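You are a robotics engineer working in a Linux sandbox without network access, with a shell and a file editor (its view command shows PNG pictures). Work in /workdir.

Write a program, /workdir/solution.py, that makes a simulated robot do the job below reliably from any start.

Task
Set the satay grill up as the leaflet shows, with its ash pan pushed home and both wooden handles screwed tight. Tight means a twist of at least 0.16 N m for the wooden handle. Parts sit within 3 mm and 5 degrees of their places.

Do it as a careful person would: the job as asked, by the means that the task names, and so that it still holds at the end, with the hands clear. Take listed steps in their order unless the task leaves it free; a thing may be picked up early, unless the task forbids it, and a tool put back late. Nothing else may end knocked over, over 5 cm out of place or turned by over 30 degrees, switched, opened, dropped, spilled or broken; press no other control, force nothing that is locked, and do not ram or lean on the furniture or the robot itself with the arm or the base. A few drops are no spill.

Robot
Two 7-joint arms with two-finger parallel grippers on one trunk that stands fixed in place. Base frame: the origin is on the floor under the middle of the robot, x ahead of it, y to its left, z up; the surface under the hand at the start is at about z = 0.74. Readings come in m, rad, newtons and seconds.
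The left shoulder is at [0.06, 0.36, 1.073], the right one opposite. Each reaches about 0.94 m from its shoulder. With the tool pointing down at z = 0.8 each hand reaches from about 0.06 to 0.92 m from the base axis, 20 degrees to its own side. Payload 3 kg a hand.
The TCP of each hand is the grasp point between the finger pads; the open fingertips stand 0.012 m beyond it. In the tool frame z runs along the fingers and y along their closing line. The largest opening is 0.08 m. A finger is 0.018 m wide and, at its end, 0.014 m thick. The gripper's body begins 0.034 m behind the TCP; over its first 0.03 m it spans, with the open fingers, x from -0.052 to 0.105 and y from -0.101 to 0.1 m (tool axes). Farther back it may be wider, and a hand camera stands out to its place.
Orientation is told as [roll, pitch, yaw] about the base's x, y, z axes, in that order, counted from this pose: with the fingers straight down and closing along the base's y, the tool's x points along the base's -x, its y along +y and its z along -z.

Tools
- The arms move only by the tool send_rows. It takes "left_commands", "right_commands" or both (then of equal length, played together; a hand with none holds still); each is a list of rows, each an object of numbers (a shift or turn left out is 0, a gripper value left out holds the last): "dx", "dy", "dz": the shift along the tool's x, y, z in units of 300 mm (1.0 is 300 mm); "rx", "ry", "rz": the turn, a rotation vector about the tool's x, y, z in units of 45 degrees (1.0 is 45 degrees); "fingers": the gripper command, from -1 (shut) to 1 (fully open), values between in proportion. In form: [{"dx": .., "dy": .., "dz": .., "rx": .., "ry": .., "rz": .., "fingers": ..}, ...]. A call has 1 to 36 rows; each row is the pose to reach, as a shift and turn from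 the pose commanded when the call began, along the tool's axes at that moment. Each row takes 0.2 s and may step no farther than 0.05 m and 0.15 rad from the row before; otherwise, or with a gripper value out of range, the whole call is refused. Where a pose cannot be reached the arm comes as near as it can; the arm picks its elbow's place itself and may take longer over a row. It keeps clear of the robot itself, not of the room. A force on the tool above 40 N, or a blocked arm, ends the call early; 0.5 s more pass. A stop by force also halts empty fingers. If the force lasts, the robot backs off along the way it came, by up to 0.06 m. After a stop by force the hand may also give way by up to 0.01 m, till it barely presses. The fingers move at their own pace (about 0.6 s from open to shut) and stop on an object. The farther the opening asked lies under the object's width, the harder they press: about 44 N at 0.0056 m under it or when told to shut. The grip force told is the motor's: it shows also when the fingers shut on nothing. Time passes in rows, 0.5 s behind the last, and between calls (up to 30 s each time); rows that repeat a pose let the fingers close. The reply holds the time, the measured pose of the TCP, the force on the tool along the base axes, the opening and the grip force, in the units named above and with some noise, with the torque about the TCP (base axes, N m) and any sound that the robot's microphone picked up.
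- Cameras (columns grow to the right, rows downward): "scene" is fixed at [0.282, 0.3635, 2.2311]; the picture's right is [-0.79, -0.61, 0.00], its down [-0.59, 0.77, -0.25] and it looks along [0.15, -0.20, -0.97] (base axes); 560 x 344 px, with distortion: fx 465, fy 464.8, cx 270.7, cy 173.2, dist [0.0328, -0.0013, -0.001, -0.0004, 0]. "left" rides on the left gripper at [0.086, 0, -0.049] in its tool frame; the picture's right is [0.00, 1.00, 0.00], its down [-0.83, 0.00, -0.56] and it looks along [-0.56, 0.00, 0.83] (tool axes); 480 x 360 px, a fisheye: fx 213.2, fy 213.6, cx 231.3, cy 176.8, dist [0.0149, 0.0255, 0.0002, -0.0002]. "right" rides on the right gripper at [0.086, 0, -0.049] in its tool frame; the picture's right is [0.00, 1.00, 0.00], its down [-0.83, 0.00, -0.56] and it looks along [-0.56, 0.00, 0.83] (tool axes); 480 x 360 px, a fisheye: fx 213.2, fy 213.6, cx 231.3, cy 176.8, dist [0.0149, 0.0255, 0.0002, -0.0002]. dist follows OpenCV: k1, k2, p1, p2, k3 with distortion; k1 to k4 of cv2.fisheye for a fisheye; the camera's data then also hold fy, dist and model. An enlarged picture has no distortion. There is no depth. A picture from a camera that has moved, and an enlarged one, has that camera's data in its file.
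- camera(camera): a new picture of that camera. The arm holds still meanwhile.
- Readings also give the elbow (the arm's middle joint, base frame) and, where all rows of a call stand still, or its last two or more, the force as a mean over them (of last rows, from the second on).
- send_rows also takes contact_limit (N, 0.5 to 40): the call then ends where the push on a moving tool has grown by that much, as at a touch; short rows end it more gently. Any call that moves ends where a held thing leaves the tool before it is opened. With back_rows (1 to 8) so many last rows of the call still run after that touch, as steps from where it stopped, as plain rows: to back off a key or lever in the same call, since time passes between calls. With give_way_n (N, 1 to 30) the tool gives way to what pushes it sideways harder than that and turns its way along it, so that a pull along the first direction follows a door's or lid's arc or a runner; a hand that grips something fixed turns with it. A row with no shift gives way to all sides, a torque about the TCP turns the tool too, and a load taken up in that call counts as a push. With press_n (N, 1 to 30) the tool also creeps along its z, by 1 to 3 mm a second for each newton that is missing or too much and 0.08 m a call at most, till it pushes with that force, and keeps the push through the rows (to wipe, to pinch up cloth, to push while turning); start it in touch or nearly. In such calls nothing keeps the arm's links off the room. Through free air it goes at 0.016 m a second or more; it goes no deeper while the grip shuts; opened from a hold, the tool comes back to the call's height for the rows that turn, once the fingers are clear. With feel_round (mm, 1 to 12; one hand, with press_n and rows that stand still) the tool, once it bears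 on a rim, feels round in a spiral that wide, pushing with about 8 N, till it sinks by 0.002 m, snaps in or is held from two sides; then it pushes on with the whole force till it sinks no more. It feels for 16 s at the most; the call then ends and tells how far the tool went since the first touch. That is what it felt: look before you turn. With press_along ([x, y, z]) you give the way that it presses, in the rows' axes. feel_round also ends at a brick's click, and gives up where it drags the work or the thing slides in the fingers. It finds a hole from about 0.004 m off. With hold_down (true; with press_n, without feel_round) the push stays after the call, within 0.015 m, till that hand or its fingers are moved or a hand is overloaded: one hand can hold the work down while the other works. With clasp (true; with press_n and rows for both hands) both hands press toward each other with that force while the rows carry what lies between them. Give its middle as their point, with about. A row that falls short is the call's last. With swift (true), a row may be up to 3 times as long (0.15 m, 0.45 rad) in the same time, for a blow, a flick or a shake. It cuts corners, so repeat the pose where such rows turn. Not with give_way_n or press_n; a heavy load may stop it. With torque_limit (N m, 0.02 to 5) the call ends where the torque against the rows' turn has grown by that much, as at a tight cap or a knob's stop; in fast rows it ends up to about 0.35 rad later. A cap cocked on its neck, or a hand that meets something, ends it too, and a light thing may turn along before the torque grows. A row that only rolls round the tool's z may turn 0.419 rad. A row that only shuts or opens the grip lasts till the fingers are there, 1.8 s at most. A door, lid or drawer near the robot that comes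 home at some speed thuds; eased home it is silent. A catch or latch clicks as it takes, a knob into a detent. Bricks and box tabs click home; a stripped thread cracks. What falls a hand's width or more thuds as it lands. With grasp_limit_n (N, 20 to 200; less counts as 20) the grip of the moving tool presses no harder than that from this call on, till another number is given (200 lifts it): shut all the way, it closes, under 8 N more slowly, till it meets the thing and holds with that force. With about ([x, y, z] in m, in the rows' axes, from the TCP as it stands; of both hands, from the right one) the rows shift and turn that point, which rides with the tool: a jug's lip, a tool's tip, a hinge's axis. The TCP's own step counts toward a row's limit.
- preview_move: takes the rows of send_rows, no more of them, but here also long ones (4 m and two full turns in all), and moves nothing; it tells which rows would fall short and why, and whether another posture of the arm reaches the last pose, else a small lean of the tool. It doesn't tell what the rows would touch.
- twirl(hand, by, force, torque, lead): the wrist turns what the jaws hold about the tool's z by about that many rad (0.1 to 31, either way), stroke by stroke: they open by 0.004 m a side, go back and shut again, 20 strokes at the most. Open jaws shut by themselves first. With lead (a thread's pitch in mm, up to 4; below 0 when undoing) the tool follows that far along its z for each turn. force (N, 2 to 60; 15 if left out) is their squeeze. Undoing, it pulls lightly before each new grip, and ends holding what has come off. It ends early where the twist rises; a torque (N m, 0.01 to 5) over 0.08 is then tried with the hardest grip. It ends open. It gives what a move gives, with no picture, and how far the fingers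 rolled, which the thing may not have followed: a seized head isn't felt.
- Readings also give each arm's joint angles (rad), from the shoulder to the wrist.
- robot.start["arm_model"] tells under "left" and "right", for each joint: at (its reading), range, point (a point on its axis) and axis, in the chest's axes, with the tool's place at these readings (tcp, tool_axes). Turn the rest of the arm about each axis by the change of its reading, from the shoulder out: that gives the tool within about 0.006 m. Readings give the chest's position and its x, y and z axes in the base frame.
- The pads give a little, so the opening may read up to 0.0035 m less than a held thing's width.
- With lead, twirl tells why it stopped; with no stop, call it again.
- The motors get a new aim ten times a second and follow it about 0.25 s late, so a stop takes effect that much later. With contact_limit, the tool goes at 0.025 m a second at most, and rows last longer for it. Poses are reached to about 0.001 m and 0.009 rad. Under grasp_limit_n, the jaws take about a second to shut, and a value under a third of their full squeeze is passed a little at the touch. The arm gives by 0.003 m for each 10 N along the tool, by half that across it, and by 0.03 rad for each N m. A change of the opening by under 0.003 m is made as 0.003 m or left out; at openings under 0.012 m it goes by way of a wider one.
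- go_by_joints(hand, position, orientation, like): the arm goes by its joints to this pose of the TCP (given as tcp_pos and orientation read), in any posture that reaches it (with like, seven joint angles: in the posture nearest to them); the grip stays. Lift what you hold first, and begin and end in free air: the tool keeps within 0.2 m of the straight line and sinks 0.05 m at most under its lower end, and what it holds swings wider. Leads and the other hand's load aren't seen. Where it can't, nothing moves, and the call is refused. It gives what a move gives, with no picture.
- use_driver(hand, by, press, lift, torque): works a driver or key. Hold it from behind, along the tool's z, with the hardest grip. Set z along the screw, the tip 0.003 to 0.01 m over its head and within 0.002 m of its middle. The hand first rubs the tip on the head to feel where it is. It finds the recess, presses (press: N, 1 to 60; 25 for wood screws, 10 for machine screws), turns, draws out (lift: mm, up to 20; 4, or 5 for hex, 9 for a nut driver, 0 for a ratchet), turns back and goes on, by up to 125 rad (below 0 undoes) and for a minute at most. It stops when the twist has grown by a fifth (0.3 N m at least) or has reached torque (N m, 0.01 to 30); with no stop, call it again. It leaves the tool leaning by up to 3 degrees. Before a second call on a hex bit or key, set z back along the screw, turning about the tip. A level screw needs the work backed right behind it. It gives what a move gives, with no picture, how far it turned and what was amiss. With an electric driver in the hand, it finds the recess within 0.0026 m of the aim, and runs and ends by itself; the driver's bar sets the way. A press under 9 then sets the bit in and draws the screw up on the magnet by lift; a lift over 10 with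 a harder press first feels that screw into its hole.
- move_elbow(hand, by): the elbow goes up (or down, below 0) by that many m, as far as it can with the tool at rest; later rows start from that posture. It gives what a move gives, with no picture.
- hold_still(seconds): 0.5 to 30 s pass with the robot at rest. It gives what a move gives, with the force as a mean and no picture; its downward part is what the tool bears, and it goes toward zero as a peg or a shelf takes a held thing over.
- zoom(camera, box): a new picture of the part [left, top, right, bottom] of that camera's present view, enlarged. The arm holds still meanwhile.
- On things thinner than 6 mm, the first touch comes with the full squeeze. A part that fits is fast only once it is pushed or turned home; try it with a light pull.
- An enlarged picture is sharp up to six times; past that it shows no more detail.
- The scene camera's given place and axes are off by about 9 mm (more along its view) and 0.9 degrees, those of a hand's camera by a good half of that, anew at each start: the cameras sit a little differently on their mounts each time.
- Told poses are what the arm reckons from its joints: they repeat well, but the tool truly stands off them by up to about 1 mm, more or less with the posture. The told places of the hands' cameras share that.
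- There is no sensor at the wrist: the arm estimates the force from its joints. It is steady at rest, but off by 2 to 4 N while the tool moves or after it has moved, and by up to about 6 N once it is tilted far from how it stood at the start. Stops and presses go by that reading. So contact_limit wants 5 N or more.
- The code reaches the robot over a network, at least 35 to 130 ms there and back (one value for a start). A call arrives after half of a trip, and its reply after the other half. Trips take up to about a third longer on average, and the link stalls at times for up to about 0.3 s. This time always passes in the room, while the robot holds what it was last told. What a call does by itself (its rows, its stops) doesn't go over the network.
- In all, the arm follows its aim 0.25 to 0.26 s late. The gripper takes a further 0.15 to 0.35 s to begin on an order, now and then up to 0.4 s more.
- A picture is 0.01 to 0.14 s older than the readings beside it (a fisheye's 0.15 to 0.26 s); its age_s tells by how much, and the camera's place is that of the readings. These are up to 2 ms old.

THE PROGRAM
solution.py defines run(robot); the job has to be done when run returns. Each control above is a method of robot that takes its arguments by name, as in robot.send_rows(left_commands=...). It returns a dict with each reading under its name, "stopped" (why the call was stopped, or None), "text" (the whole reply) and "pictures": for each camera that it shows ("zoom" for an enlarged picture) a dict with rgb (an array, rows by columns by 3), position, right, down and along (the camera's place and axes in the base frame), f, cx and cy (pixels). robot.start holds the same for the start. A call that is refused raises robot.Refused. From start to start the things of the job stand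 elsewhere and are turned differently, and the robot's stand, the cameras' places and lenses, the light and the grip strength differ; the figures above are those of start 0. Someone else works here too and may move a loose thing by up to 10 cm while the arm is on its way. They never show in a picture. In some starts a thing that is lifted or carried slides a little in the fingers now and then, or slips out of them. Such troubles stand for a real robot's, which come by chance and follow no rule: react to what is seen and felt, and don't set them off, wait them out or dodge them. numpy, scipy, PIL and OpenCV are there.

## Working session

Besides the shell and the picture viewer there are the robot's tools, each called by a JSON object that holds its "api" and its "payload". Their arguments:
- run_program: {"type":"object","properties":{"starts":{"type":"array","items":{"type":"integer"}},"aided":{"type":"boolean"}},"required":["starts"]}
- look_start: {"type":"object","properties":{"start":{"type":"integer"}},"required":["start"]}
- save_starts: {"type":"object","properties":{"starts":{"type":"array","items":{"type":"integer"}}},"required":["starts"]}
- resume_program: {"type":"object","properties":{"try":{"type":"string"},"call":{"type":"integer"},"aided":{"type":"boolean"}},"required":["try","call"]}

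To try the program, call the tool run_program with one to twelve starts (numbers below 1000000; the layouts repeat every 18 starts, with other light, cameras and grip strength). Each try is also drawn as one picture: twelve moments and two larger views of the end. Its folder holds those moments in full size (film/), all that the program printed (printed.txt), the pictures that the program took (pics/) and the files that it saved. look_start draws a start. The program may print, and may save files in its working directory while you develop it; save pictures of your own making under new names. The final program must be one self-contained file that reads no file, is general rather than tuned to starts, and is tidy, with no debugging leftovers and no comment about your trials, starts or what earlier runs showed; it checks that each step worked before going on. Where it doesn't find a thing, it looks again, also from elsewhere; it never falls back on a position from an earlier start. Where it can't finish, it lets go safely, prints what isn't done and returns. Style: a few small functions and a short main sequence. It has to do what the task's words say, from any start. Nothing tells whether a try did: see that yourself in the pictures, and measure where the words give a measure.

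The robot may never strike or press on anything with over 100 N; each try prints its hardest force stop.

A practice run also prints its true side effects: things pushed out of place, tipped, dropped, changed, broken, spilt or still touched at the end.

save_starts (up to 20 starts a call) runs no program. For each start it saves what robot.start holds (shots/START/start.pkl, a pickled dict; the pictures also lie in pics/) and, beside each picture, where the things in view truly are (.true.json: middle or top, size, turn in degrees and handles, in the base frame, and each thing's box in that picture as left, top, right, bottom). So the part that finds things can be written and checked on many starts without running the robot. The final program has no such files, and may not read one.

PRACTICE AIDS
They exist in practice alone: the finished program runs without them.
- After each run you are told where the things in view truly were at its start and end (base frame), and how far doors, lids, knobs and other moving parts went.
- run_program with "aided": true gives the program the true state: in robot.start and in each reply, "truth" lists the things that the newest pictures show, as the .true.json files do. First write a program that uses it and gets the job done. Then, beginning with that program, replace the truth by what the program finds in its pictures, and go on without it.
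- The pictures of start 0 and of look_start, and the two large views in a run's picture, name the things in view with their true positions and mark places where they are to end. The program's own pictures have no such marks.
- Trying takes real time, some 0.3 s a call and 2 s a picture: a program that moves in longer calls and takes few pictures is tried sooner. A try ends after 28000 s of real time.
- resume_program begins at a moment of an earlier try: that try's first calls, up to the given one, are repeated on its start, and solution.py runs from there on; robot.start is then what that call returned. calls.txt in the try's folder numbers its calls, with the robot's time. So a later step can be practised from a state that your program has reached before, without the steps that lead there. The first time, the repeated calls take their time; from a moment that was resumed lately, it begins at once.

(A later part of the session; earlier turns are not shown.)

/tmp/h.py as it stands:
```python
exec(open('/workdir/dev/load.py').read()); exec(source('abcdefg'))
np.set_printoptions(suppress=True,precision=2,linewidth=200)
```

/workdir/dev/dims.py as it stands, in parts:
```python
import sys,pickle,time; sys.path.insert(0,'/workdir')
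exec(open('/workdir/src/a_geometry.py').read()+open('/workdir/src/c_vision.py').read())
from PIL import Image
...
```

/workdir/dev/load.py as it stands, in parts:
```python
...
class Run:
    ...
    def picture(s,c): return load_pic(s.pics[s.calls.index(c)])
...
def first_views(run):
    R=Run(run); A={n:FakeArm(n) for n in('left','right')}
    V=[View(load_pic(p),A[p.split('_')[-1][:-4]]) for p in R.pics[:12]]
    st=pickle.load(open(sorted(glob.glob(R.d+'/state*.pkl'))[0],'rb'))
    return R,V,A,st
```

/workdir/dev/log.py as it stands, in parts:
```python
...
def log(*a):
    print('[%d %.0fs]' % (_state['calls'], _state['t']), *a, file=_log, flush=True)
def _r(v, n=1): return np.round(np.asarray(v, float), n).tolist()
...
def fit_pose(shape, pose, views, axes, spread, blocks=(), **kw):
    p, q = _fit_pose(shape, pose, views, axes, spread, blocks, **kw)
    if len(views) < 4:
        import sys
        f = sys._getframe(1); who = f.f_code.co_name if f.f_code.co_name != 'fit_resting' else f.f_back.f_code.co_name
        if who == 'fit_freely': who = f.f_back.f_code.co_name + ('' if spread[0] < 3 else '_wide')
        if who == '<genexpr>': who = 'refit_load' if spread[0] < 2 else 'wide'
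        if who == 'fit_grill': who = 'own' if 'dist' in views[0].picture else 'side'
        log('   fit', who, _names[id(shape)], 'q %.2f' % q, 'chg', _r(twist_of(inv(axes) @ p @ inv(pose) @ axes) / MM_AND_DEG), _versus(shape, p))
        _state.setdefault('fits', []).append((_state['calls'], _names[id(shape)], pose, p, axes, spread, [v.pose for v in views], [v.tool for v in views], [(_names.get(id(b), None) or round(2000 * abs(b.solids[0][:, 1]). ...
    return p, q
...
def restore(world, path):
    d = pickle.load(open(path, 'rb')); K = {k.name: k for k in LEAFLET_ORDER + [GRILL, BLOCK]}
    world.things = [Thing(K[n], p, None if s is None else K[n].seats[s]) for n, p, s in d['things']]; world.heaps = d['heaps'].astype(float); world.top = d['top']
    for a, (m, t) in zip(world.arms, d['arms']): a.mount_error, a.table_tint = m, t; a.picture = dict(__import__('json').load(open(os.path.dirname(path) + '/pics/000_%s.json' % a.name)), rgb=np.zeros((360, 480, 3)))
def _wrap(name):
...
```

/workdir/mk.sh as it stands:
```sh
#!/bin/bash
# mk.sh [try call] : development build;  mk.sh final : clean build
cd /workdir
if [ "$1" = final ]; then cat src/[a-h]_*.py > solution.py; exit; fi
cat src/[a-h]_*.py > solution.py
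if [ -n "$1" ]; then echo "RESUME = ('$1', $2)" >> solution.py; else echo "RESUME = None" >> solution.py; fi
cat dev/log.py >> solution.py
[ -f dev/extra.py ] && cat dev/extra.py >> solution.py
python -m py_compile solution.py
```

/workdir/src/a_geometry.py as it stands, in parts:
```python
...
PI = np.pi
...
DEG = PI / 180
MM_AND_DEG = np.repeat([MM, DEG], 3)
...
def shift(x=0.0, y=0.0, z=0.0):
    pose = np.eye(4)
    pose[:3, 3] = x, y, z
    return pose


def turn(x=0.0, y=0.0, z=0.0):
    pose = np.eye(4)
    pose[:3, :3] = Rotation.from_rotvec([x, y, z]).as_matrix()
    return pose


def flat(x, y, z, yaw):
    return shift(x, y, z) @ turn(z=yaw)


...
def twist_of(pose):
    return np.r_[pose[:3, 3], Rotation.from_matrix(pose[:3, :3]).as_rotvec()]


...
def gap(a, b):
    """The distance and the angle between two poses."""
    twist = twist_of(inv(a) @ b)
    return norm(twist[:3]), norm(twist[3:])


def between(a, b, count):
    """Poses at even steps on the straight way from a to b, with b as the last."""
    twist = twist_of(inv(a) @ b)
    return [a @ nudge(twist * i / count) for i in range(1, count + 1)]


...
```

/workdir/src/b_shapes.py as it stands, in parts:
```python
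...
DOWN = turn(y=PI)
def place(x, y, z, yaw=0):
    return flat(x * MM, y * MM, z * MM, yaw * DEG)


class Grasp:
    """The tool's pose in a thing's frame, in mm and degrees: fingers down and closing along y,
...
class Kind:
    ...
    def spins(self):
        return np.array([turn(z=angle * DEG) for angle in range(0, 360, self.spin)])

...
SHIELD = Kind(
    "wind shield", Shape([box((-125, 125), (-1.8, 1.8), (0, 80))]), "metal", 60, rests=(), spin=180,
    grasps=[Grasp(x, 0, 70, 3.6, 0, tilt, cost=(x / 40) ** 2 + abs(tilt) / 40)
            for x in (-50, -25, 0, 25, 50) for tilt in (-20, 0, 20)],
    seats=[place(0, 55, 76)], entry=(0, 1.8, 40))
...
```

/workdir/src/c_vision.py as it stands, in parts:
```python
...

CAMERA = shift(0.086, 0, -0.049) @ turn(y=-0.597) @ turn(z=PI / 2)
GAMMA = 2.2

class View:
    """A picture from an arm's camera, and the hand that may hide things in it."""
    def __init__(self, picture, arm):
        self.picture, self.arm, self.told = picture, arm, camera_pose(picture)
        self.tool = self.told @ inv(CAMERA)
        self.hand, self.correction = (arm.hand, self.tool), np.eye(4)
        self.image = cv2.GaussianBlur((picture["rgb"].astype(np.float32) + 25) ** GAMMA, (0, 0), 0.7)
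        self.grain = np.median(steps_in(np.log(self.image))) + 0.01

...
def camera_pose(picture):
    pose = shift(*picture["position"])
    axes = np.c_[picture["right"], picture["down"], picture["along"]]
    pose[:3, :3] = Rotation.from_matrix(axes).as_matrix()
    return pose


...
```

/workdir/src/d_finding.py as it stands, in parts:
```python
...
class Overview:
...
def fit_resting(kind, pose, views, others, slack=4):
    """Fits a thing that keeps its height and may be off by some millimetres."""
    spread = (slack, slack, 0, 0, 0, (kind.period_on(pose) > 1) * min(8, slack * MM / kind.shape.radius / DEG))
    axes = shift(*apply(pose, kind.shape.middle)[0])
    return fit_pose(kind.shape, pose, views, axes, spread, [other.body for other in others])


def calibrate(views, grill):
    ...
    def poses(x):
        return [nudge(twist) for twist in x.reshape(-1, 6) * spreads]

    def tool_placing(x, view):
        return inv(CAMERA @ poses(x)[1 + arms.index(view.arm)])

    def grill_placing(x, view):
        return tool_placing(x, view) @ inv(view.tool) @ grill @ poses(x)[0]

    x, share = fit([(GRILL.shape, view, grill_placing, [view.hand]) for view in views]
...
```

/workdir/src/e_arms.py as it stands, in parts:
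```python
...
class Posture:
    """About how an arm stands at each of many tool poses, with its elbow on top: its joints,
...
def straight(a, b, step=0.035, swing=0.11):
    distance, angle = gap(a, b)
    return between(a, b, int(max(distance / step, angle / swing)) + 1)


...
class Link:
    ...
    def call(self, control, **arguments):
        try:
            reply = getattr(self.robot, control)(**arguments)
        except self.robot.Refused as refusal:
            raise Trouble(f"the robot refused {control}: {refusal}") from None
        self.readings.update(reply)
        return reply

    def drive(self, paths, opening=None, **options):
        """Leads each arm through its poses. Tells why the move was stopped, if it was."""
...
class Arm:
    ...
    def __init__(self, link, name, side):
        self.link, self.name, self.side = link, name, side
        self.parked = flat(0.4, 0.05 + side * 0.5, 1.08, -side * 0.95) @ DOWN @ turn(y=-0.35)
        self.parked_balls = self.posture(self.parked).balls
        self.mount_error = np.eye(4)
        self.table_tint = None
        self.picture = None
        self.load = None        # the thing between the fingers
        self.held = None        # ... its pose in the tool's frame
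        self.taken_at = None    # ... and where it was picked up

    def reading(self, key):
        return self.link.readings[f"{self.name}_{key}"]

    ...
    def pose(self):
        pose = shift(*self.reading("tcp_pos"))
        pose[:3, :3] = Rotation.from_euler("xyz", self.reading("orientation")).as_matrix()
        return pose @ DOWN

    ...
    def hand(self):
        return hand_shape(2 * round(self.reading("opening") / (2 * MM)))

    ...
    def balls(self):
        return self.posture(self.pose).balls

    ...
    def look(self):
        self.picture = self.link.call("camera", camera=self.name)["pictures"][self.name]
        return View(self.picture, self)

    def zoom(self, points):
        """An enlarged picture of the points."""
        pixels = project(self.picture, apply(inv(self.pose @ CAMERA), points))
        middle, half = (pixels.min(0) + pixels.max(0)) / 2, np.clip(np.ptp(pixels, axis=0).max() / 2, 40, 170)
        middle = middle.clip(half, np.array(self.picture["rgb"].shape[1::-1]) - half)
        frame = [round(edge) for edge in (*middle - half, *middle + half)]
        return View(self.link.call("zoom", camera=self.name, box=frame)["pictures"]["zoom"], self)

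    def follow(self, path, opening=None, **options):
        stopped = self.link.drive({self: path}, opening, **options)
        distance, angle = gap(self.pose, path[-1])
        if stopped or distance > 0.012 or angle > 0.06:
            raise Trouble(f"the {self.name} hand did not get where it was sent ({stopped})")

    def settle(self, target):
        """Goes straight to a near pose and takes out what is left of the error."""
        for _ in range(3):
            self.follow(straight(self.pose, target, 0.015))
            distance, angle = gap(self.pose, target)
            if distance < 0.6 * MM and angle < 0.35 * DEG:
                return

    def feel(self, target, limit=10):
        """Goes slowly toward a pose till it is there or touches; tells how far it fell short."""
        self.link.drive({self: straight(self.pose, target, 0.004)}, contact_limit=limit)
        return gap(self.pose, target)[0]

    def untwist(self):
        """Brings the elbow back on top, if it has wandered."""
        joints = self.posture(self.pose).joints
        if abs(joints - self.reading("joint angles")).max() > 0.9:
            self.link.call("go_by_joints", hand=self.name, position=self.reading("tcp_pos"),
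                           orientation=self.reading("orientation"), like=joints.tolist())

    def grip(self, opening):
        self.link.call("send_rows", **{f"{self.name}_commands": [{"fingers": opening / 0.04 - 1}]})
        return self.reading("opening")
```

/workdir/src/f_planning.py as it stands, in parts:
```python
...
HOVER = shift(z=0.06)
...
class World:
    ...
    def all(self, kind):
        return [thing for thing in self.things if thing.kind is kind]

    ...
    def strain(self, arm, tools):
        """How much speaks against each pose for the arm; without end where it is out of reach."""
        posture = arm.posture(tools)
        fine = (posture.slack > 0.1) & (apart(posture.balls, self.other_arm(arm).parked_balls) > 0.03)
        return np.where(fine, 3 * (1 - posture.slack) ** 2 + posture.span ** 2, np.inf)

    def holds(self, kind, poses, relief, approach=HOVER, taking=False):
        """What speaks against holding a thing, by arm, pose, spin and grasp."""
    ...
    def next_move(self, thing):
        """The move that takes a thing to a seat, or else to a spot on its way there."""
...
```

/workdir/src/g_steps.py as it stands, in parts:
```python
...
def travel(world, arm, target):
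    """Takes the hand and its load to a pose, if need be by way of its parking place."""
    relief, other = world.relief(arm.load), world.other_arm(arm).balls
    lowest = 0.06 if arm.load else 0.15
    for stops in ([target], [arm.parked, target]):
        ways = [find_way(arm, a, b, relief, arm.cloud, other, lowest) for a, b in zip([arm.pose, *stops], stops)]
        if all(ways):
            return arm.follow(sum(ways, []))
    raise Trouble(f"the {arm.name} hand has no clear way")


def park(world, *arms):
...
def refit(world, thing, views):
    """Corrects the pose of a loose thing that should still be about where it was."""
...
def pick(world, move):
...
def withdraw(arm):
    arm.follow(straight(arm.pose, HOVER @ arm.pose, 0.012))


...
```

```bash
cd /workdir && for s in 57 66 69 71; do echo == $s; grep "TOUCH\|ELBOW\|move_elbow\|hand has\|Trace\|Error" runs/020_start$s/log.txt | sed 's/, /,/g; s/-0\.0\b/0/g; s/\.0\b//g; s/ELBOW //' | cut -c1-150; done
```

```text
== 57
[1 4s] park left [0,-0.6,-0.6,2.6,0,1,-1.5] dq [0.7,-0.1,-0.6] de [-6,9,-2]
[2 8s] park right [0.1,-0.7,-0.4,2.7,0.1,1,-1.3] dq [0.5,-0.1,-0.4] de [-4,-10,-2]
[8 20s] TOUCH left [600.1,250.2,752.3] [1.8,-0.7,1.4]
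[12 30s] TOUCH left [800.4,300.1,752.4] [3,0.4,-1.1]
[14 37s] park left [-0.3,-0.5,-0.3,2.6,0.2,1.1,-1.7] dq [0.4,0,-0.3] de [-3,5,0]
[20 48s] TOUCH right [550.3,-299.9,752.4] [2,0.2,1.8]
[26 58s] TOUCH right [649.9,-300,752.4] [0.4,-0.5,2.2]
[28 64s] park right [-0.1,-0.7,-0.3,2.7,0.2,1,-1.4] dq [0.4,0,-0.3] de [-3,-7,-1]
[29 70s] over wooden handle right [0.2,0.9,-0.2,1.4,0.5,1,-2.1] dq [0.1,0,-0.2] de [0,3,0]
[30 75s] end right [1.7,1.1,-1.3,2.1,-1,0.3,-0.7] dq [1.1,0.7,-1.3] de [-14,19,-13]
[31 77s]    move_elbow {'hand': 'right','by': 0.2}  right hand out of reach,approached as far as the arm can: row 1 [([-0.6,-3.8,5.5],0.014)]
[31 77s] raised right [1.1,0.5,-0.5,2.1,-1.7,0.9,-0.6] dq [0.5,0.1,-0.5] de [-4,5,-1]
[32 83s] park right [0.4,-0.9,-0.8,2.7,-0.3,1.1,-0.9] dq [0.9,-0.3,-0.8] de [-5,-20,-7]
[33 85s]    move_elbow {'hand': 'right','by': 0.2}  right hand out of reach,approached as far as the arm can: row 1 [([-0.6,-1.8,-0.4],0.014)]
[33 85s] raised right [-0.4,-0.7,0,2.7,0.4,1.1,-1.5] dq [0,0,0] de [0,0,0]
[34 91s] over ash pan right [0.2,0.5,0.7,2.3,-1.5,0.7,-1] dq [-0.8,0.1,0.7] de [8,-7,-2]
[35 94s] end right [0,0.6,0.7,2.1,-1.4,0.6,-1.4] dq [-0.7,0.1,0.7] de [6,-9,-2]
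[36 100s] park right [-0.6,-0.7,0.2,2.7,0.5,1.1,-1.7] dq [-0.2,0,0.2] de [2,4,0]
[37 104s] over fire grate left [0,0.4,0,2.3,0,0.5,-1.6] dq [0,0,0] de [0,0,0]
[38 109s] end left [0.6,0.8,-0.1,1.2,0.1,1.2,0.5] dq [0.1,0,-0.1] de [-1,-1,0]
[39 114s] park left [0.2,-0.7,-0.7,2.6,-0.1,1.1,-1.4] dq [0.8,-0.2,-0.7] de [-8,13,-3]
[40 116s]    move_elbow {'hand': 'left','by': 0.2}  left hand out of reach,approached as far as the arm can: row 1 [([2.3,-1.5,1.7],0.014)]
[40 116s] raised left [-0.6,-0.5,-0.1,2.6,0.4,1.1,-1.8] dq [0.1,0,-0.1] de [0,1,0]
[41 120s] over charcoal log left [-0.2,0.3,0.4,2.4,-0.3,0.4,-1.2] dq [-0.4,0,0.4] de [1,4,0]
[42 124s] end left [0.1,0.7,0.4,1.4,-0.3,1.1,-1] dq [-0.3,0,0.4] de [2,4,-1]
[43 129s] park left [-0.6,-0.5,0,2.6,0.4,1.1,-1.8] dq [0.1,0,0] de [0,1,0]
[44 133s] over skewer bar right [-0.5,0.6,0.3,2,-0.3,0.6,-0.9] dq [-0.3,0,0.3] de [-1,-5,-1]
[45 138s] end right [0.2,0.8,0.6,1.3,-0.4,1.2,-0.9] dq [-0.4,0.1,0.6] de [3,-5,-1]
[46 143s] park right [-0.6,-0.7,0.2,2.7,0.5,1.1,-1.7] dq [-0.2,0,0.2] de [2,3,0]
[47 147s] over wind shield left [-0.4,0.4,0.1,2.1,0.5,0.4,-1.3] dq [-0.1,0,0.1] de [0,1,0]
[48 151s] end left [0.1,0.9,0.3,1.1,0.1,1.1,-1.2] dq [-0.2,0,0.3] de [1,3,0]
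[49 157s] park left [-0.6,-0.5,-0.1,2.6,0.4,1.1,-1.8] dq [0.1,0,-0.1] de [-1,1,0]
[50 161s] over basting pot right [-1.4,-0.5,2,2.5,0.9,0.6,0.1] dq [-1.9,-0.7,2] de [-8,13,-4]
[51 169s] end right [-2.2,-0.5,2.5,1.9,0.4,0.9,-2.8] dq [-2.5,-1,2.5] de [-3,7,-1]
[52 174s] park right [-2.6,1,2.3,2.7,-0.5,1.1,-0.8] dq [-2.2,1.7,2.3] de [-6,-23,-9]
[53 175s]    move_elbow {'hand': 'right','by': 0.2}  right hand out of reach,approached as far as the arm can: row 1 [([-1.1,-1.3,1.9],0.014)]
[53 175s] raised right [-2.9,0.8,2.5,2.7,-0.2,1,-1.1] dq [-2.4,1.5,2.5] de [-5,-16,-4]
[54 179s] over pot lid right [-2.5,-0.4,2.3,2.5,0.6,0.4,-0.7] dq [-2.2,-0.6,2.3] de [2,9,-1]
[55 183s] end right [-2.1,-0.5,2.4,1.9,0.4,0.9,-0.7] dq [-2.5,-0.9,2.4] de [-3,7,-1]
[56 187s] park right [-2.6,1.1,2.3,2.7,-0.5,1.1,-0.8] dq [-2.1,1.7,2.3] de [-6,-24,-10]
[57 189s]    move_elbow {'hand': 'right','by': 0.2}  right hand out of reach,approached as far as the arm can: row 1 [([0.1,-1,1.8],0.014)]
[57 189s] raised right [-2.9,0.8,2.5,2.7,-0.2,1,-1.1] dq [-2.4,1.5,2.5] de [-5,-16,-4]
== 66
[1 4s] park left [0.1,-0.7,-0.7,2.6,-0.1,1.1,-1.4] dq [0.8,-0.2,-0.7] de [-8,12,-3]
[2 8s] park right [0.2,-0.8,-0.6,2.7,-0.1,1,-1.1] dq [0.7,-0.1,-0.6] de [-5,-14,-3]
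[6 17s] TOUCH left [600,349.7,752.5] [-0.7,0.3,-0.4]
[10 26s] TOUCH left [599.9,350.6,752.5] [0.4,-0.9,0.1]
[12 32s] park left [0.1,-0.6,-0.7,2.6,0,1.1,-1.4] dq [0.7,-0.1,-0.7] de [-7,11,-2]
[16 42s] TOUCH right [450.5,-249.9,752.4] [0.5,-1.3,2.5]
[20 52s] TOUCH right [749.8,-200.3,752.4] [2.1,-1,2.4]
[22 59s] park right [-0.1,-0.7,-0.3,2.7,0.2,1,-1.4] dq [0.4,0,-0.3] de [-3,-7,-1]
[23 64s] over wooden handle right [0.3,0.7,-0.2,1.8,0.8,1,-2.3] dq [0.2,0,-0.2] de [0,4,0]
[25 75s] end right [0.7,0.2,-1,2.7,1.6,1.1,0.4] dq [1,0.1,-1] de [1,4,0]
[26 82s] park right [0.6,-1.1,-0.9,2.7,-0.6,1.2,-0.7] dq [1.1,-0.5,-0.9] de [-5,-27,-12]
[27 84s]    move_elbow {'hand': 'right','by': 0.2}  right hand out of reach,approached as far as the arm can: row 1 [([1.1,-1.2,1.3],0.0136)]
[27 84s] raised right [-0.2,-0.7,-0.2,2.7,0.2,1,-1.4] dq [0.3,0,-0.2] de [-2,-5,0]
[28 91s] over ash pan right [0.6,0.6,0.3,2,-1.3,0.6,-1.3] dq [-0.4,0,0.3] de [5,-4,-1]
[29 94s] end right [0.6,0.7,0.4,1.7,-1.1,0.7,-1.5] dq [-0.3,0,0.4] de [5,-4,-1]
[30 100s] park right [-0.3,-0.7,-0.1,2.7,0.3,1,-1.5] dq [0.2,0,-0.1] de [-1,-3,0]
[31 106s] over fire grate left [-0.1,0.4,-0.1,2.2,0.1,0.5,1.3] dq [0.1,0,-0.1] de [0,-1,0]
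[32 111s] end left [0.1,0.5,0.2,1.7,-0.1,1,0.4] dq [-0.2,0,0.2] de [1,2,0]
[33 116s] park left [-0.3,-0.5,-0.3,2.6,0.2,1.1,-1.6] dq [0.4,0,-0.3] de [-3,5,0]
[34 120s] over charcoal log left [0,0.3,0,2.5,0,0.4,-1.5] dq [0,0,0] de [0,0,0]
[35 123s] end left [0.1,0.5,0.1,1.8,-0.1,0.9,-1.3] dq [-0.1,0,0.1] de [0,1,0]
[36 128s] park left [-0.3,-0.5,-0.3,2.6,0.2,1.1,-1.7] dq [0.3,0,-0.3] de [-3,4,0]
[37 134s] over skewer bar left [0.4,1,0.5,1.4,-0.5,0.9,1.1] dq [-0.4,0.1,0.5] de [5,5,-2]
[38 139s] end left [-0.5,0.6,0.9,1.8,-0.6,1,-0.9] dq [-0.8,0.2,0.9] de [4,11,-3]
[39 141s]    move_elbow {'hand': 'left','by': 0.2}  left hand out of reach,approached as far as the arm can: row 1 [([-0.4,1.2,-0.7],0.0139)]
[39 141s] raised left [-0.1,0.5,0.4,1.8,-0.2,0.9,-1.1] dq [-0.4,0,0.4] de [1,4,0]
[40 145s] park left [-0.6,-0.5,0,2.6,0.4,1.1,-1.8] dq [0.1,0,0] de [0,1,0]
[41 148s] over wind shield left [-0.6,0.2,0.1,2.3,-0.1,0.6,-0.7] dq [-0.1,0,0.1] de [-1,1,0]
[42 153s] end left [-0.1,0.7,0.5,1.4,-0.3,1.2,-1.2] dq [-0.4,0.1,0.5] de [1,5,-1]
[43 158s] park left [-0.8,-0.5,0.1,2.6,0.4,1.1,-1.8] dq [-0.1,0,0.1] de [1,-1,0]
[44 163s] over basting pot left [-1.4,-0.8,2.1,2.1,1,0.9,0.4] dq [-2.1,-1.3,2.1] de [-13,-12,-7]
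[45 166s] end left [-1.7,-0.9,2,1.8,0.9,1.1,0.5] dq [-2.2,-1.3,2] de [-8,-15,-7]
[46 168s]    move_elbow {'hand': 'left','by': 0.2}  left hand out of reach,approached as far as the arm can: row 1 [([0.4,-0.4,-0.5],0.0139)]
[46 168s] raised left [-2.3,-0.5,2.8,1.8,0.2,0.9,0.9] dq [-2.8,-1,2.8] de [-2,-4,0]
[47 173s] park left [-2.5,1.1,2.1,2.5,-0.6,1.2,-0.9] dq [-1.9,1.6,2.1] de [-12,26,-14]
[48 174s]    move_elbow {'hand': 'left','by': 0.2}  left hand out of reach,approached as far as the arm can: row 1 [([-1.1,1.7,-1.5],0.0139)]
[48 174s] raised left [-2.8,0.8,2.3,2.6,-0.2,1.1,-1.3] dq [-2.2,1.3,2.3] de [-10,16,-6]
[49 178s] over pot lid right [-0.1,0.4,0.3,2.2,-0.2,0.5,0.1] dq [-0.3,0,0.3] de [1,-4,0]
[50 182s] end right [0.3,0.6,0.4,1.6,-0.2,1,0.8] dq [-0.3,0,0.4] de [3,-4,-1]
[51 187s] park right [-0.1,-0.7,-0.3,2.7,0.2,1,-1.3] dq [0.4,0,-0.3] de [-3,-7,-1]
== 69
[1 4s] park left [0.1,0,-0.7,2.2,0.4,1.1,-2] dq [0.7,0,-0.7] de [0,0,0]
[2 8s] park right [0.1,-0.1,-0.6,2.3,0.3,1.1,-1.9] dq [0.6,0,-0.6] de [-1,-2,0]
[8 20s] TOUCH left [550,499.8,752.5] [-1,0.4,0.2]
[14 32s] TOUCH left [800.1,400.1,752.7] [-1.7,0.5,-1]
[16 38s] park left [-0.2,0,-0.4,2.1,0.4,1.1,-2] dq [0.4,0,-0.4] de [0,0,0]
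[22 50s] TOUCH right [500.2,-249.9,752.5] [1.5,-0.2,0.4]
[28 61s] TOUCH right [699.6,-249.7,752.5] [1.6,-0.1,1.1]
[30 67s] park right [-0.4,-0.1,-0.2,2.3,0.4,1.1,-1.9] dq [0.2,0,-0.2] de [0,0,0]
[31 72s] over wooden handle right [-0.1,0.6,0.1,1.8,0.2,1.1,-2.7] dq [-0.1,0,0.1] de [0,-2,0]
[33 84s] end right [0.2,0.3,-0.2,2.5,1.9,0.9,0.5] dq [0.2,0,-0.2] de [0,1,0]
[35 93s] park right [0.2,-0.1,-0.8,2.3,0.3,1,-1.9] dq [0.8,0,-0.8] de [-2,-3,0]
[36 99s] over ash pan left [0.3,0.3,0.3,2.4,-1.7,0.3,-1] dq [-0.4,0,0.3] de [2,4,0]
[37 101s] end left [0.2,0.4,0.2,2.2,-1.4,0.3,-1.4] dq [-0.3,0,0.2] de [2,4,0]
[38 107s] park left [-0.5,0,-0.2,2.1,0.4,1.1,-2] dq [0.2,0,-0.2] de [0,0,0]
[39 110s] over fire grate left [-0.2,0.4,0.1,2.2,-0.1,0.5,-1.6] dq [-0.1,0,0.1] de [0,1,0]
[40 115s] end left [0.1,0.7,0.4,1.4,-0.3,1.1,-2.6] dq [-0.3,0,0.4] de [2,4,-1]
[41 120s] park left [-0.6,0,0,2.1,0.4,1.1,-2] dq [0,0,0] de [0,0,0]
[42 125s] over charcoal log left [-0.1,0.3,0.3,2.4,-0.2,0.4,-1.5] dq [-0.3,0,0.3] de [0,3,0]
[43 128s] end left [0,0.6,0.3,1.5,-0.2,1,-1.2] dq [-0.2,0,0.3] de [1,3,0]
[44 133s] park left [-0.6,0,0,2.2,0.4,1.1,-2] dq [0,0,0] de [0,0,0]
[45 140s] over skewer bar left [0.5,1.1,0.4,1.1,-0.4,1,1] dq [-0.3,0.1,0.4] de [3,3,-1]
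[46 145s] end left [-0.2,0.8,0.8,1.5,-0.6,1.1,-0.9] dq [-0.6,0.2,0.8] de [4,9,-3]
[47 146s]    move_elbow {'hand': 'left','by': 0.2}  left hand out of reach,approached as far as the arm can: row 1 [([-1.2,0.8,-1.6],0.0145)]
[47 146s] raised left [0.3,0.6,0.1,1.5,-0.1,1,-1.1] dq [-0.1,0,0.1] de [1,1,0]
[48 152s] park left [-0.4,0,-0.2,2.2,0.4,1.1,-2] dq [0.3,0,-0.2] de [0,0,0]
[49 155s] over wind shield left [-0.1,0.6,-0.2,1.9,0.6,0.4,-1] dq [0.2,0,-0.2] de [1,-3,0]
[50 159s] end left [0.2,0.8,0.1,1.1,0.2,1.1,-1.4] dq [-0.1,0,0.1] de [0,1,0]
[51 165s] park left [-0.4,0,-0.2,2.2,0.4,1.1,-2] dq [0.3,0,-0.2] de [0,0,0]
[52 170s] over basting pot right [0.3,0.2,0.3,2.5,-0.2,0.4,1.2] dq [-0.3,0,0.3] de [1,-2,0]
[54 179s] end right [-0.1,0.7,0.7,1.7,-0.5,1,-2.4] dq [-0.6,0.1,0.7] de [4,-8,-2]
[55 180s]    move_elbow {'hand': 'right','by': 0.2}  right hand out of reach,approached as far as the arm can: row 1 [([2,0,-0.3],0.0139)]
[55 180s] raised right [0.2,0.6,0.4,1.7,-0.2,0.9,-2.5] dq [-0.3,0,0.4] de [2,-4,0]
[56 186s] park right [-0.4,-0.1,-0.1,2.3,0.4,1.1,-2] dq [0.1,0,-0.1] de [0,0,0]
[57 190s] over pot lid right [-0.2,0.3,0.1,2.4,-0.1,0.4,-2.6] dq [-0.1,0,0.1] de [0,-1,0]
[58 194s] end right [0.2,0.6,0.4,1.7,-0.2,1,-2.8] dq [-0.3,0,0.4] de [2,-4,-1]
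[59 200s] park right [-0.4,-0.1,-0.1,2.3,0.4,1.1,-2] dq [0.1,0,-0.1] de [0,0,0]
== 71
[1 4s] park left [0.2,0,-0.8,2.2,0.4,1.1,-2] dq [0.8,0,-0.8] de [0,0,0]
[2 8s] park right [0,-0.1,-0.5,2.3,0.3,1,-1.9] dq [0.6,0,-0.5] de [-1,-2,0]
[7 21s] TOUCH left [450.3,-0.5,752.3] [-0.3,-1.7,1.7]
[12 32s] TOUCH left [750.5,0.1,752.2] [2.2,-1.4,0.4]
[14 40s] park left [-0.5,0,-0.1,2.2,0.4,1.1,-2] dq [0.1,0,-0.1] de [0,0,0]
[18 50s] TOUCH right [550.2,-249.5,752.6] [-0.1,0.1,0.3]
[22 60s] TOUCH right [700.5,-249.4,753.5] [0.6,1.2,1.6]
[24 66s] park right [-0.3,-0.1,-0.2,2.3,0.4,1.1,-1.9] dq [0.2,0,-0.2] de [0,-1,0]
[25 73s] over ash pan right [0.6,0.6,0.5,2,-1.3,0.7,-1.1] dq [-0.6,0.1,0.5] de [8,-4,-1]
[26 75s] end right [0.6,0.7,0.5,1.8,-1.2,0.8,-1.3] dq [-0.5,0.1,0.5] de [8,-4,-1]
[27 82s] park right [-0.4,-0.1,-0.1,2.3,0.4,1.1,-2] dq [0.1,0,-0.1] de [0,0,0]
[28 89s] over fire grate left [-0.4,0.3,0.1,2.5,-0.1,0.4,1.3] dq [-0.1,0,0.1] de [0,1,0]
[29 94s] end left [-0.2,0.3,0.5,2.1,-0.2,0.8,0.4] dq [-0.5,0,0.5] de [1,3,0]
[30 98s] park left [-0.6,0,0,2.1,0.4,1.1,-2] dq [0.1,0,0] de [0,0,0]
[31 105s] over skewer bar left [0.3,0.8,0.5,1.7,-0.5,0.8,-2.2] dq [-0.4,0.1,0.5] de [5,6,-1]
[32 110s] end left [0,0.2,0.3,2.2,-0.1,0.8,-1.2] dq [-0.3,0,0.3] de [0,1,0]
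[33 114s] park left [-0.5,0,-0.2,2.2,0.4,1.1,-2] dq [0.2,0,-0.2] de [0,0,0]
[34 118s] over wind shield left [-0.4,0.2,-0.2,2.4,0.1,0.6,-0.8] dq [0.2,0,-0.2] de [1,-1,0]
[35 122s] end left [0,0.3,0.2,1.9,-0.1,1,-1.3] dq [-0.2,0,0.2] de [1,2,0]
[36 127s] park left [-0.5,0,-0.2,2.2,0.4,1.1,-2] dq [0.2,0,-0.2] de [0,0,0]
[37 132s] over basting pot right [0.2,0.7,0.2,1.7,-0.2,0.8,0.6] dq [-0.1,0,0.2] de [1,-2,0]
[39 142s] end right [-0.1,0.7,1,1.9,-0.7,1,-2.5] dq [-0.8,0.2,1] de [9,-10,-4]
[40 143s]    move_elbow {'hand': 'right','by': 0.2}  right hand out of reach,approached as far as the arm can: row 1 [([1.3,0.3,-0.2],0.0137)]
[40 143s] raised right [0.4,0.4,0.3,1.9,-0.2,0.8,-2.8] dq [-0.3,0,0.3] de [3,-3,0]
[41 149s] park right [-0.3,-0.1,-0.3,2.3,0.4,1.1,-1.9] dq [0.3,0,-0.3] de [0,-1,0]
[42 153s] over pot lid right [0.1,0.4,0,2.3,0,0.4,-2] dq [0,0,0] de [0,0,0]
[43 157s] end right [0.4,0.4,0.3,1.9,-0.2,0.9,-2] dq [-0.3,0,0.3] de [2,-2,0]
[44 163s] park right [-0.3,-0.1,-0.3,2.3,0.4,1.1,-1.9] dq [0.3,0,-0.3] de [0,-1,0]
```

```bash
cd /workdir && cat > /tmp/k6.py <<'EOF'
exec(open('/tmp/h.py').read())
import json
for run in sorted(glob.glob('runs/01[89]_*')):
    R,V,A,st=first_views(run[5:])
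    out=[]
    for v,a,side in ((V[0],'left',1),(V[6],'right',-1)):
        want=shift(0,0.03,0)@flat(0.52,side*0.12,1.05,0)@DOWN
        out.append((twist_of(inv(want@CAMERA)@v.told)/MM_AND_DEG).round(1))
    print(run[-2:],*out,V[6].picture['f'])
EOF
python /tmp/k6.py; cat runs/019_start57/pics/000_right.json
```

```text
37 [-0.2  0.7  0.9  0.1  0.2  0. ] [ 1.3  1.4 -0.4  0.2 -0.2  0.2] 213.2
40 [-0.6 -0.7 -0.  -0.2  0.3 -0. ] [-1.  -0.1  0.4  0.2  0.   0. ] 213.2
41 [-0.1  0.1 -0.4 -0.1 -0.3  0.1] [ 1.2 -0.2  0.5 -0.2  0.1 -0.3] 213.2
42 [-0.5  0.4 -0.8 -0.1 -0.2  0. ] [-1.3 -0.1  2.7 -0.  -0.2 -0.4] 213.2
43 [-0.8  1.   0.9  0.2  0.3 -0.4] [ 1.5 -0.1  0.4  0.2 -0.1 -0.3] 213.2
45 [ 0.3 -0.6  1.3 -0.2  0.1  0.2] [-1.3  0.1 -0.  -0.1  0.1 -0.1] 213.2
54 [0.1 0.7 1.1 0.1 0.1 0.1] [-0.8  1.3  1.3  0.1 -0.1  0.1] 213.2
56 [-0.4  0.1 -0.9 -0.2  0.1 -0.1] [-0.1  0.4  0.3 -0.2  0.3 -0.1] 213.2
57 [ 0.4 -0.4 -1.1 -0.  -0.2  0.3] [-0.7  1.1  4.8  0.1  0.4 -0.1] 213.2
62 [-1.1  0.2 -0.2 -0.   0.1  0.2] [ 0.2  0.6 -0.3  0.1  0.2  0.1] 213.2
64 [ 0.4 -0.9 -0.6  0.1 -0.1 -0.1] [-1.1 -0.5  1.   0.2 -0.2 -0. ] 213.2
65 [-0.3 -0.1 -0.2  0.   0.1  0. ] [ 0.3  0.9 -0.4  0.1  0.2  0.1] 213.2
66 [ 0.5 -0.1 -1.4  0.1 -0.1  0.2] [-1.2 -1.9  0.6 -0.1 -0.   0.1] 213.2
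67 [-0.8 -2.  -0.9  0.  -0.3  0.3] [-0.6 -0.7  0.1 -0.  -0.2  0.1] 213.2
68 [ 0.5  1.5 -1.7 -0.1 -0.3 -0.3] [ 0.   0.4  1.5 -0.2 -0.4 -0.2] 213.2
69 [-0.8  0.1  0.4  0.2  0.2  0.1] [-0.3 -1.6  0.1 -0.1  0.   0. ] 213.2
70 [ 0.3  0.7 -0.4  0.1  0.  -0.1] [-0.1 -1.2  1.1 -0.2  0.1 -0.2] 213.2
71 [ 0.2  1.6 -0.5  0.2 -0.3 -0.1] [-0.1 -2.2  0.4  0.2 -0.1 -0.1] 213.2
{"position": [0.5223, -0.3421, 1.1624], "right": [-0.0003, 1.0, -0.0007], "down": [0.8267, 0.0007, 0.5627], "along": [0.5627, -0.0005, -0.8267], "f": 213.2, "cx": 231.3, "cy": 176.8, "fy": 213.6, "dist": [0.0149, 0.0255, 0.0002, -0.0002], "model": "fisheye", "age_s": 0.207}
```

```bash
cd /workdir && cp -r src /tmp/src_019 && python - <<'EOF'
import re
def sub(f,a,b):
    s=open(f).read(); assert s.count(a)==1,(f,a,s.count(a)); open(f,'w').write(s.replace(a,b))
sub('src/c_vision.py','CAMERA = shift(0.086, 0, -0.049) @ turn(y=-0.597) @ turn(z=PI / 2)\n','')
sub('src/c_vision.py','''        self.tool = self.told @ inv(CAMERA)
        self.hand, self.correction = (arm.hand, self.tool), np.eye(4)
''','''        self.hand, self.correction = (arm.hand, arm.pose), np.eye(4)
''')
sub('src/d_finding.py','''    def tool_placing(x, view):
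        return inv(CAMERA @ poses(x)[1 + arms.index(view.arm)])

    def grill_placing(x, view):
        return tool_placing(x, view) @ inv(view.tool) @ grill @ poses(x)[0]
''','''    def tool_placing(x, view):
        return inv(view.arm.mount @ poses(x)[1 + arms.index(view.arm)])

    def grill_placing(x, view):
        return inv(view.told @ poses(x)[1 + arms.index(view.arm)]) @ grill @ poses(x)[0]
''')
sub('src/e_arms.py','''        self.mount_error = np.eye(4)
        self.table_tint = None
        self.picture = None
''','''        self.picture = link.readings["pictures"][name]
        self.mount, self.mount_error = inv(self.pose) @ camera_pose(self.picture), np.eye(4)
        self.table_tint = None
''')
sub('src/e_arms.py','''        self.picture = self.link.call("camera", camera=self.name)["pictures"][self.name]
        return View(self.picture, self)
''','''        return View(self.link.call("camera", camera=self.name)["pictures"][self.name], self)
''')
sub('src/e_arms.py','inv(self.pose @ CAMERA)','inv(self.pose @ self.mount)')
sub('src/e_arms.py','flat(0.4, 0.05 + side * 0.5, 1.08, -side * 0.95)','flat(0.47, 0.04 + side * 0.6, 1.05, -side * 1.12)')
sub('src/e_arms.py','''    def untwist(self):
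        """Brings the elbow back on top, if it has wandered."""
''','''    def lift_elbow(self):
        if self.balls[0, 2] - self.reading("elbow")[2] > 0.025:
            self.link.call("move_elbow", hand=self.name, by=0.2)

    def untwist(self):
        """Brings the joints back, if the shoulder has turned over. The hand has to be in free air."""
''')
sub('src/e_arms.py','.max() > 0.9:','.max() > 1.5:')
sub('src/e_arms.py','''            self.follow(straight(self.pose, target, 0.015))
''','''            self.follow(straight(self.pose, target, 0.015), contact_limit=15)
''')
sub('src/g_steps.py','''            return arm.follow(sum(ways, []))
''','''            arm.follow(sum(ways, []))
            return arm.lift_elbow()
''')
sub('dev/log.py',"[v.tool for v in views]","[v.hand[1] for v in views]")
sub('dev/log.py',"; a.picture = dict(__import__('json').load(open(os.path.dirname(path) + '/pics/000_%s.json' % a.name)), rgb=np.zeros((360, 480, 3)))","")
EOF
cat > /tmp/p1.py <<'EOF'
exec(open('/tmp/h.py').read())
for x,y,z,yaw in ((.4,.5,1.08,.95),(.5,.6,1.04,1.2),(.47,.6,1.05,1.12),(.46,.62,1.03,1.1),(.48,.6,1.02,1.15)):
    print(x,y,z,[Posture(s,flat(x,0.04+s*y,z,-s*yaw)@DOWN@turn(y=-0.35)).joints for s in (1,-1)])
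EOF
python /tmp/p1.py; python -c "
import pickle,glob
d=pickle.load(open(glob.glob('/workdir/shots/*/start.pkl')[0],'rb')); print(d['pictures'].keys(), d['pictures']['left'].keys())"
```

```text
0.4 0.5 1.08 [array([-0.65, -0.51,  0.  ,  2.58,  0.36,  1.11, -1.7 ]), array([-0.46, -0.66,  0.  ,  2.7 ,  0.35,  1.07, -1.51])]
0.5 0.6 1.04 [array([-0.68,  0.01,  0.  ,  2.14,  0.34,  1.13, -1.99]), array([-0.55, -0.12,  0.  ,  2.3 ,  0.35,  1.06, -1.87])]
0.47 0.6 1.05 [array([-0.72, -0.08,  0.  ,  2.22,  0.34,  1.12, -1.95]), array([-0.59, -0.22,  0.  ,  2.39,  0.35,  1.06, -1.83])]
0.46 0.62 1.03 [array([-0.76, -0.04,  0.  ,  2.23,  0.34,  1.09, -1.98]), array([-0.64, -0.19,  0.  ,  2.41,  0.35,  1.02, -1.86])]
0.48 0.6 1.02 [array([-0.71, -0.02,  0.  ,  2.23,  0.34,  1.06, -1.98]), array([-0.57, -0.15,  0.  ,  2.4 ,  0.36,  0.99, -1.86])]
dict_keys(['scene', 'right', 'left']) dict_keys(['position', 'right', 'down', 'along', 'f', 'cx', 'cy', 'fy', 'dist', 'model', 'age_s', 'rgb'])
```

```bash
cd /workdir && sed -i 's/flat(0.47, 0.04 + side \* 0.6, 1.05, -side \* 1.12)/flat(0.48, 0.03 + side * 0.6, 1.04, -side * 1.15)/' src/e_arms.py && cat > dev/extra.py <<'EOF'

LYING = place(0, 40, 1.8) @ turn(x=PI / 2)
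def truth_of(name): return [t for t in _state['truth'] if name in t['name']]
def set_up(world):
    s = int(os.getcwd().split('start')[-1])
    restore(world, '/workdir/runs/019_start%d/state028.pkl' % s)
    park(world, *world.arms)
    shield, arm = world.all(SHIELD)[0], world.arms[0]
    move = world.next_move(shield)[1]; arm = move.arm
    pick(world, move)
    SHIELD.rests = (LYING,)
    relief = world.relief(shield)
    spots = world.spots(SHIELD, relief); log(len(spots), 'spots')
    SHIELD.grasps = [Grasp(0, 0, 0, 80)]; SHIELD.grasps[0].pose = SHIELD.grasps[0].taking = inv(LYING) @ place(0, 0, 13) @ DOWN; SHIELD.grasps[0].opening = 80
    costs = world.holds(SHIELD, spots, relief)[world.arms.index(arm)].min((1, 2))
    for i in np.argsort(costs)[:20]:
        try:
            for sgn in (1, -1):
                leaning = spots[i] @ turn(x=-50 * DEG)
                cands = [shift(z=0.004) @ leaning @ sp @ inv(arm.held) for sp in SHIELD.spins]
                tool = min(cands, key=lambda t: world.strain(arm, t))
            travel(world, arm, shift(z=0.03) @ tool); break
        except Trouble as e: log(e)
    arm.settle(tool); arm.grip(0.02); arm.load = None
    arm.follow(straight(arm.pose, arm.pose @ shift(z=-0.04), 0.01)); withdraw(arm); arm.grip(0.08)
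    shield.pose = spots[i]
    for trial in range(3):
        tool = lambda: min((shield.pose @ sp @ SHIELD.grasps[0].pose @ turn(z=a) for sp in SHIELD.spins[:1] for a in (0, PI)), key=lambda t: world.strain(arm, t))
        travel(world, arm, HOVER @ tool())
        v = arm.look(); log(truth_of('shield'))
        t = truth_of('shield')[0]; shield.pose = shift(*(np.array(t['centre']) - shield.middle) * (1, 1, 0)) @ shield.pose
        shield.pose = fit_resting(SHIELD, shield.pose, [v], [], 10)[0]
        arm.settle(shift(z=0.02) @ tool()); refit(world, shield, [arm.look()])
        T = tool()
        if trial == 0:
            arm.settle(shift(z=0.008) @ T)
            log('short', arm.feel(T, 6) * 1000, _r(arm.pose[:3, 3] * 1000))
        else:
            tip = shift(0, 0.04, 0.012); roll = (5, 3)[trial - 1] * DEG
            rolled = min((T @ tip @ turn(x=a) @ inv(tip) for a in (roll, -roll)), key=lambda p: -p[2, 3])
            out = T @ shift(y=0.003) @ inv(T); inn = T @ shift(y=-0.002) @ inv(T)
            arm.settle(shift(z=0.008) @ out @ rolled); log('short', arm.feel(out @ rolled, 6) * 1000)
            log('short', arm.feel(inn @ rolled, 12) * 1000)
            arm.link.drive({arm: between(arm.pose, inn @ T, 8)}, contact_limit=10); log('left', gap(arm.pose, inn @ T), arm.reading('contact_force'))
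        arm.look()
        log('GRIP', arm.grip(0), arm.reading('grip_force'))
        arm.link.drive({arm: straight(arm.pose, shift(z=0.03) @ arm.pose, 0.007)}); arm.look(); log('LIFTED', arm.reading('opening'), truth_of('shield'))
        if arm.reading('opening') > 0.07:
            P = arm.pose; arm.link.drive({arm: straight(P, shift(z=0.1) @ P @ turn(x=0.7))}); arm.look(); log('TILTED', arm.reading('opening'), truth_of('shield'))
            arm.link.drive({arm: straight(arm.pose, P)}); arm.feel(shift(z=-0.029) @ P)
        arm.grip(0.08); withdraw(arm)
EOF
./mk.sh
```

```text
(no output)
```

{"api": "run_program", "payload": {"starts": [66,69,62], "aided": true}}

```text
start 66: the program ran to its end; ended at 54 s after 22 calls; force stops 0; side effects: none; picture: runs/021_start66/film.png
truly, at the start (base frame, m): satay grill middle [0.676, 0.174, 0.798], turned -91.0 degrees; ash pan middle [0.478, 0.159, 0.752], turned -83.0 degrees; fire grate middle [0.601, 0.468, 0.757], turned -1.0 degrees; charcoal log middle [0.429, 0.36, 0.757], turned 21.0 degrees; skewer bar middle [0.743, -0.095, 0.749], turned 3.0 degrees; charcoal log middle [0.526, 0.347, 0.757], turned -88.0 degrees; skewer bar middle [0.561, -0.166, 0.749], turned -1.0 degrees; wind shield middle [0.527, 0.583, 0.788], turned -20.0 degrees; basting pot middle [0.47, -0.035, 0.764], turned -68.0 degrees; basting pot lid middle [0.595, -0.26, 0.755], turned 175.0 degrees; wooden handle middle [0.674, -0.23, 0.756], turned 106.0 degrees; wooden handle middle [0.497, -0.311, 0.756], turned -33.0 degrees; slotted block middle [0.527, 0.583, 0.753], turned -110.0 degrees
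truly, at the end (base frame, m): satay grill middle [0.691, 0.149, 0.798], turned -96.0 degrees; ash pan middle [0.478, 0.143, 0.752], turned -88.0 degrees; fire grate middle [0.601, 0.468, 0.757], turned -1.0 degrees; charcoal log middle [0.423, 0.353, 0.757], turned 16.0 degrees; skewer bar middle [0.743, -0.095, 0.749], turned 3.0 degrees; charcoal log middle [0.517, 0.283, 0.757], turned -88.0 degrees; skewer bar middle [0.561, -0.166, 0.749], turned -1.0 degrees; wind shield middle [0.524, 0.584, 0.788], turned -20.0 degrees; basting pot middle [0.47, -0.035, 0.764], turned -68.0 degrees; basting pot lid middle [0.595, -0.26, 0.755], turned 175.0 degrees; wooden handle middle [0.674, -0.23, 0.756], turned 106.0 degrees; wooden handle middle [0.497, -0.311, 0.756], turned -33.0 degrees; slotted block middle [0.527, 0.584, 0.753], turned -110.0 degrees
the left hand did not get where it was sent (stopped in row 20 (left hand): the force on the tool changed by as much as was asked; the commanded pose now lies on the row's line, as far along as the tool got)
d.next_move(shield)[1]; arm = move.arm
                                             ^^^^^^^^
AttributeError: 'NoneType' object has no attribute 'arm'

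start 69: the program ran to its end; ended at 21 s after 11 calls; force stops 0; side effects: grill shield is still touched; picture: runs/021_start69/film.png
truly, at the start (base frame, m): satay grill middle [0.714, 0.1, 0.798], turned -88.0 degrees; ash pan middle [0.521, 0.095, 0.752], turned -86.0 degrees; fire grate middle [0.598, 0.409, 0.757], turned 1.0 degrees; charcoal log middle [0.481, 0.277, 0.757], turned -85.0 degrees; skewer bar middle [0.595, -0.189, 0.749], turned 3.0 degrees; charcoal log middle [0.559, 0.28, 0.757], turned -103.0 degrees; skewer bar middle [0.739, -0.372, 0.749], turned -106.0 degrees; wind shield middle [0.714, 0.548, 0.788], turned -13.0 degrees; basting pot middle [0.465, -0.121, 0.764], turned 8.0 degrees; basting pot lid middle [0.564, -0.385, 0.755], turned -179.0 degrees; wooden handle middle [0.602, -0.288, 0.756], turned 147.0 degrees; wooden handle middle [0.441, -0.336, 0.756], turned -136.0 degrees
truly, at the end (base frame, m): satay grill middle [0.714, 0.1, 0.798], turned -88.0 degrees; ash pan middle [0.521, 0.095, 0.752], turned -86.0 degrees; fire grate middle [0.598, 0.409, 0.757], turned 1.0 degrees; charcoal log middle [0.481, 0.277, 0.757], turned -85.0 degrees; skewer bar middle [0.595, -0.189, 0.749], turned 3.0 degrees; charcoal log middle [0.559, 0.28, 0.757], turned -103.0 degrees; skewer bar middle [0.739, -0.372, 0.749], turned -106.0 degrees; wind shield middle [0.714, 0.549, 0.818], turned -13.0 degrees; basting pot middle [0.465, -0.121, 0.764], turned 8.0 degrees; basting pot lid middle [0.564, -0.385, 0.755], turned -179.0 degrees; wooden handle middle [0.602, -0.288, 0.756], turned 147.0 degrees; wooden handle middle [0.441, -0.336, 0.756], turned -136.0 degrees; slotted block middle [0.714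, 0.548, 0.753], turned -103.0 degrees; marinade basin middle [0.97, 0.57, 0.781], turned -90.0 degrees
ValueError: matmul: Input operand 1 has a mismatch in its core dimension 0, with gufunc signature (n?,k),(k,m?)->(n?,m?) (size 4 is different from 1)

start 62: the program ran to its end; ended at 50 s after 23 calls; force stops 0; side effects: none; picture: runs/021_start62/film.png
truly, at the start (base frame, m): satay grill middle [0.73, 0.164, 0.798], turned 87.0 degrees; ash pan middle [0.507, 0.142, 0.752], turned -92.0 degrees; fire grate middle [0.634, 0.467, 0.757], turned 0.0 degrees; charcoal log middle [0.48, 0.313, 0.757], turned 120.0 degrees; skewer bar middle [0.642, -0.113, 0.749], turned 2.0 degrees; charcoal log middle [0.567, 0.341, 0.757], turned -95.0 degrees; skewer bar middle [0.77, -0.306, 0.749], turned 106.0 degrees; wind shield middle [0.715, 0.605, 0.788], turned -17.0 degrees; basting pot middle [0.562, -0.013, 0.764], turned 14.0 degrees; basting pot lid middle [0.496, -0.244, 0.755], turned -1.0 degrees; wooden handle middle [0.669, -0.202, 0.756], turned 149.0 degrees; wooden handle middle [0.582, -0.214, 0.756], turned 38.0 degrees
truly, at the end (base frame, m): satay grill middle [0.73, 0.164, 0.798], turned 87.0 degrees; ash pan middle [0.507, 0.142, 0.752], turned -92.0 degrees; fire grate middle [0.634, 0.467, 0.757], turned 0.0 degrees; charcoal log middle [0.48, 0.313, 0.757], turned 120.0 degrees; skewer bar middle [0.642, -0.113, 0.749], turned 2.0 degrees; charcoal log middle [0.567, 0.341, 0.757], turned -95.0 degrees; skewer bar middle [0.77, -0.306, 0.749], turned 106.0 degrees; wind shield middle [0.603, -0.356, 0.742], turned -150.0 degrees; basting pot middle [0.562, -0.013, 0.764], turned 14.0 degrees; basting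 pot lid middle [0.496, -0.244, 0.755], turned -1.0 degrees; wooden handle middle [0.669, -0.202, 0.756], turned 149.0 degrees; wooden handle middle [0.582, -0.214, 0.756], turned 38.0 degrees; slotted block middle [0.715, 0.605, 0.753], turned -106.0 degrees
the left hand has no clear way
d.next_move(shield)[1]; arm = move.arm
                                             ^^^^^^^^
AttributeError: 'NoneType' object has no attribute 'arm'
```

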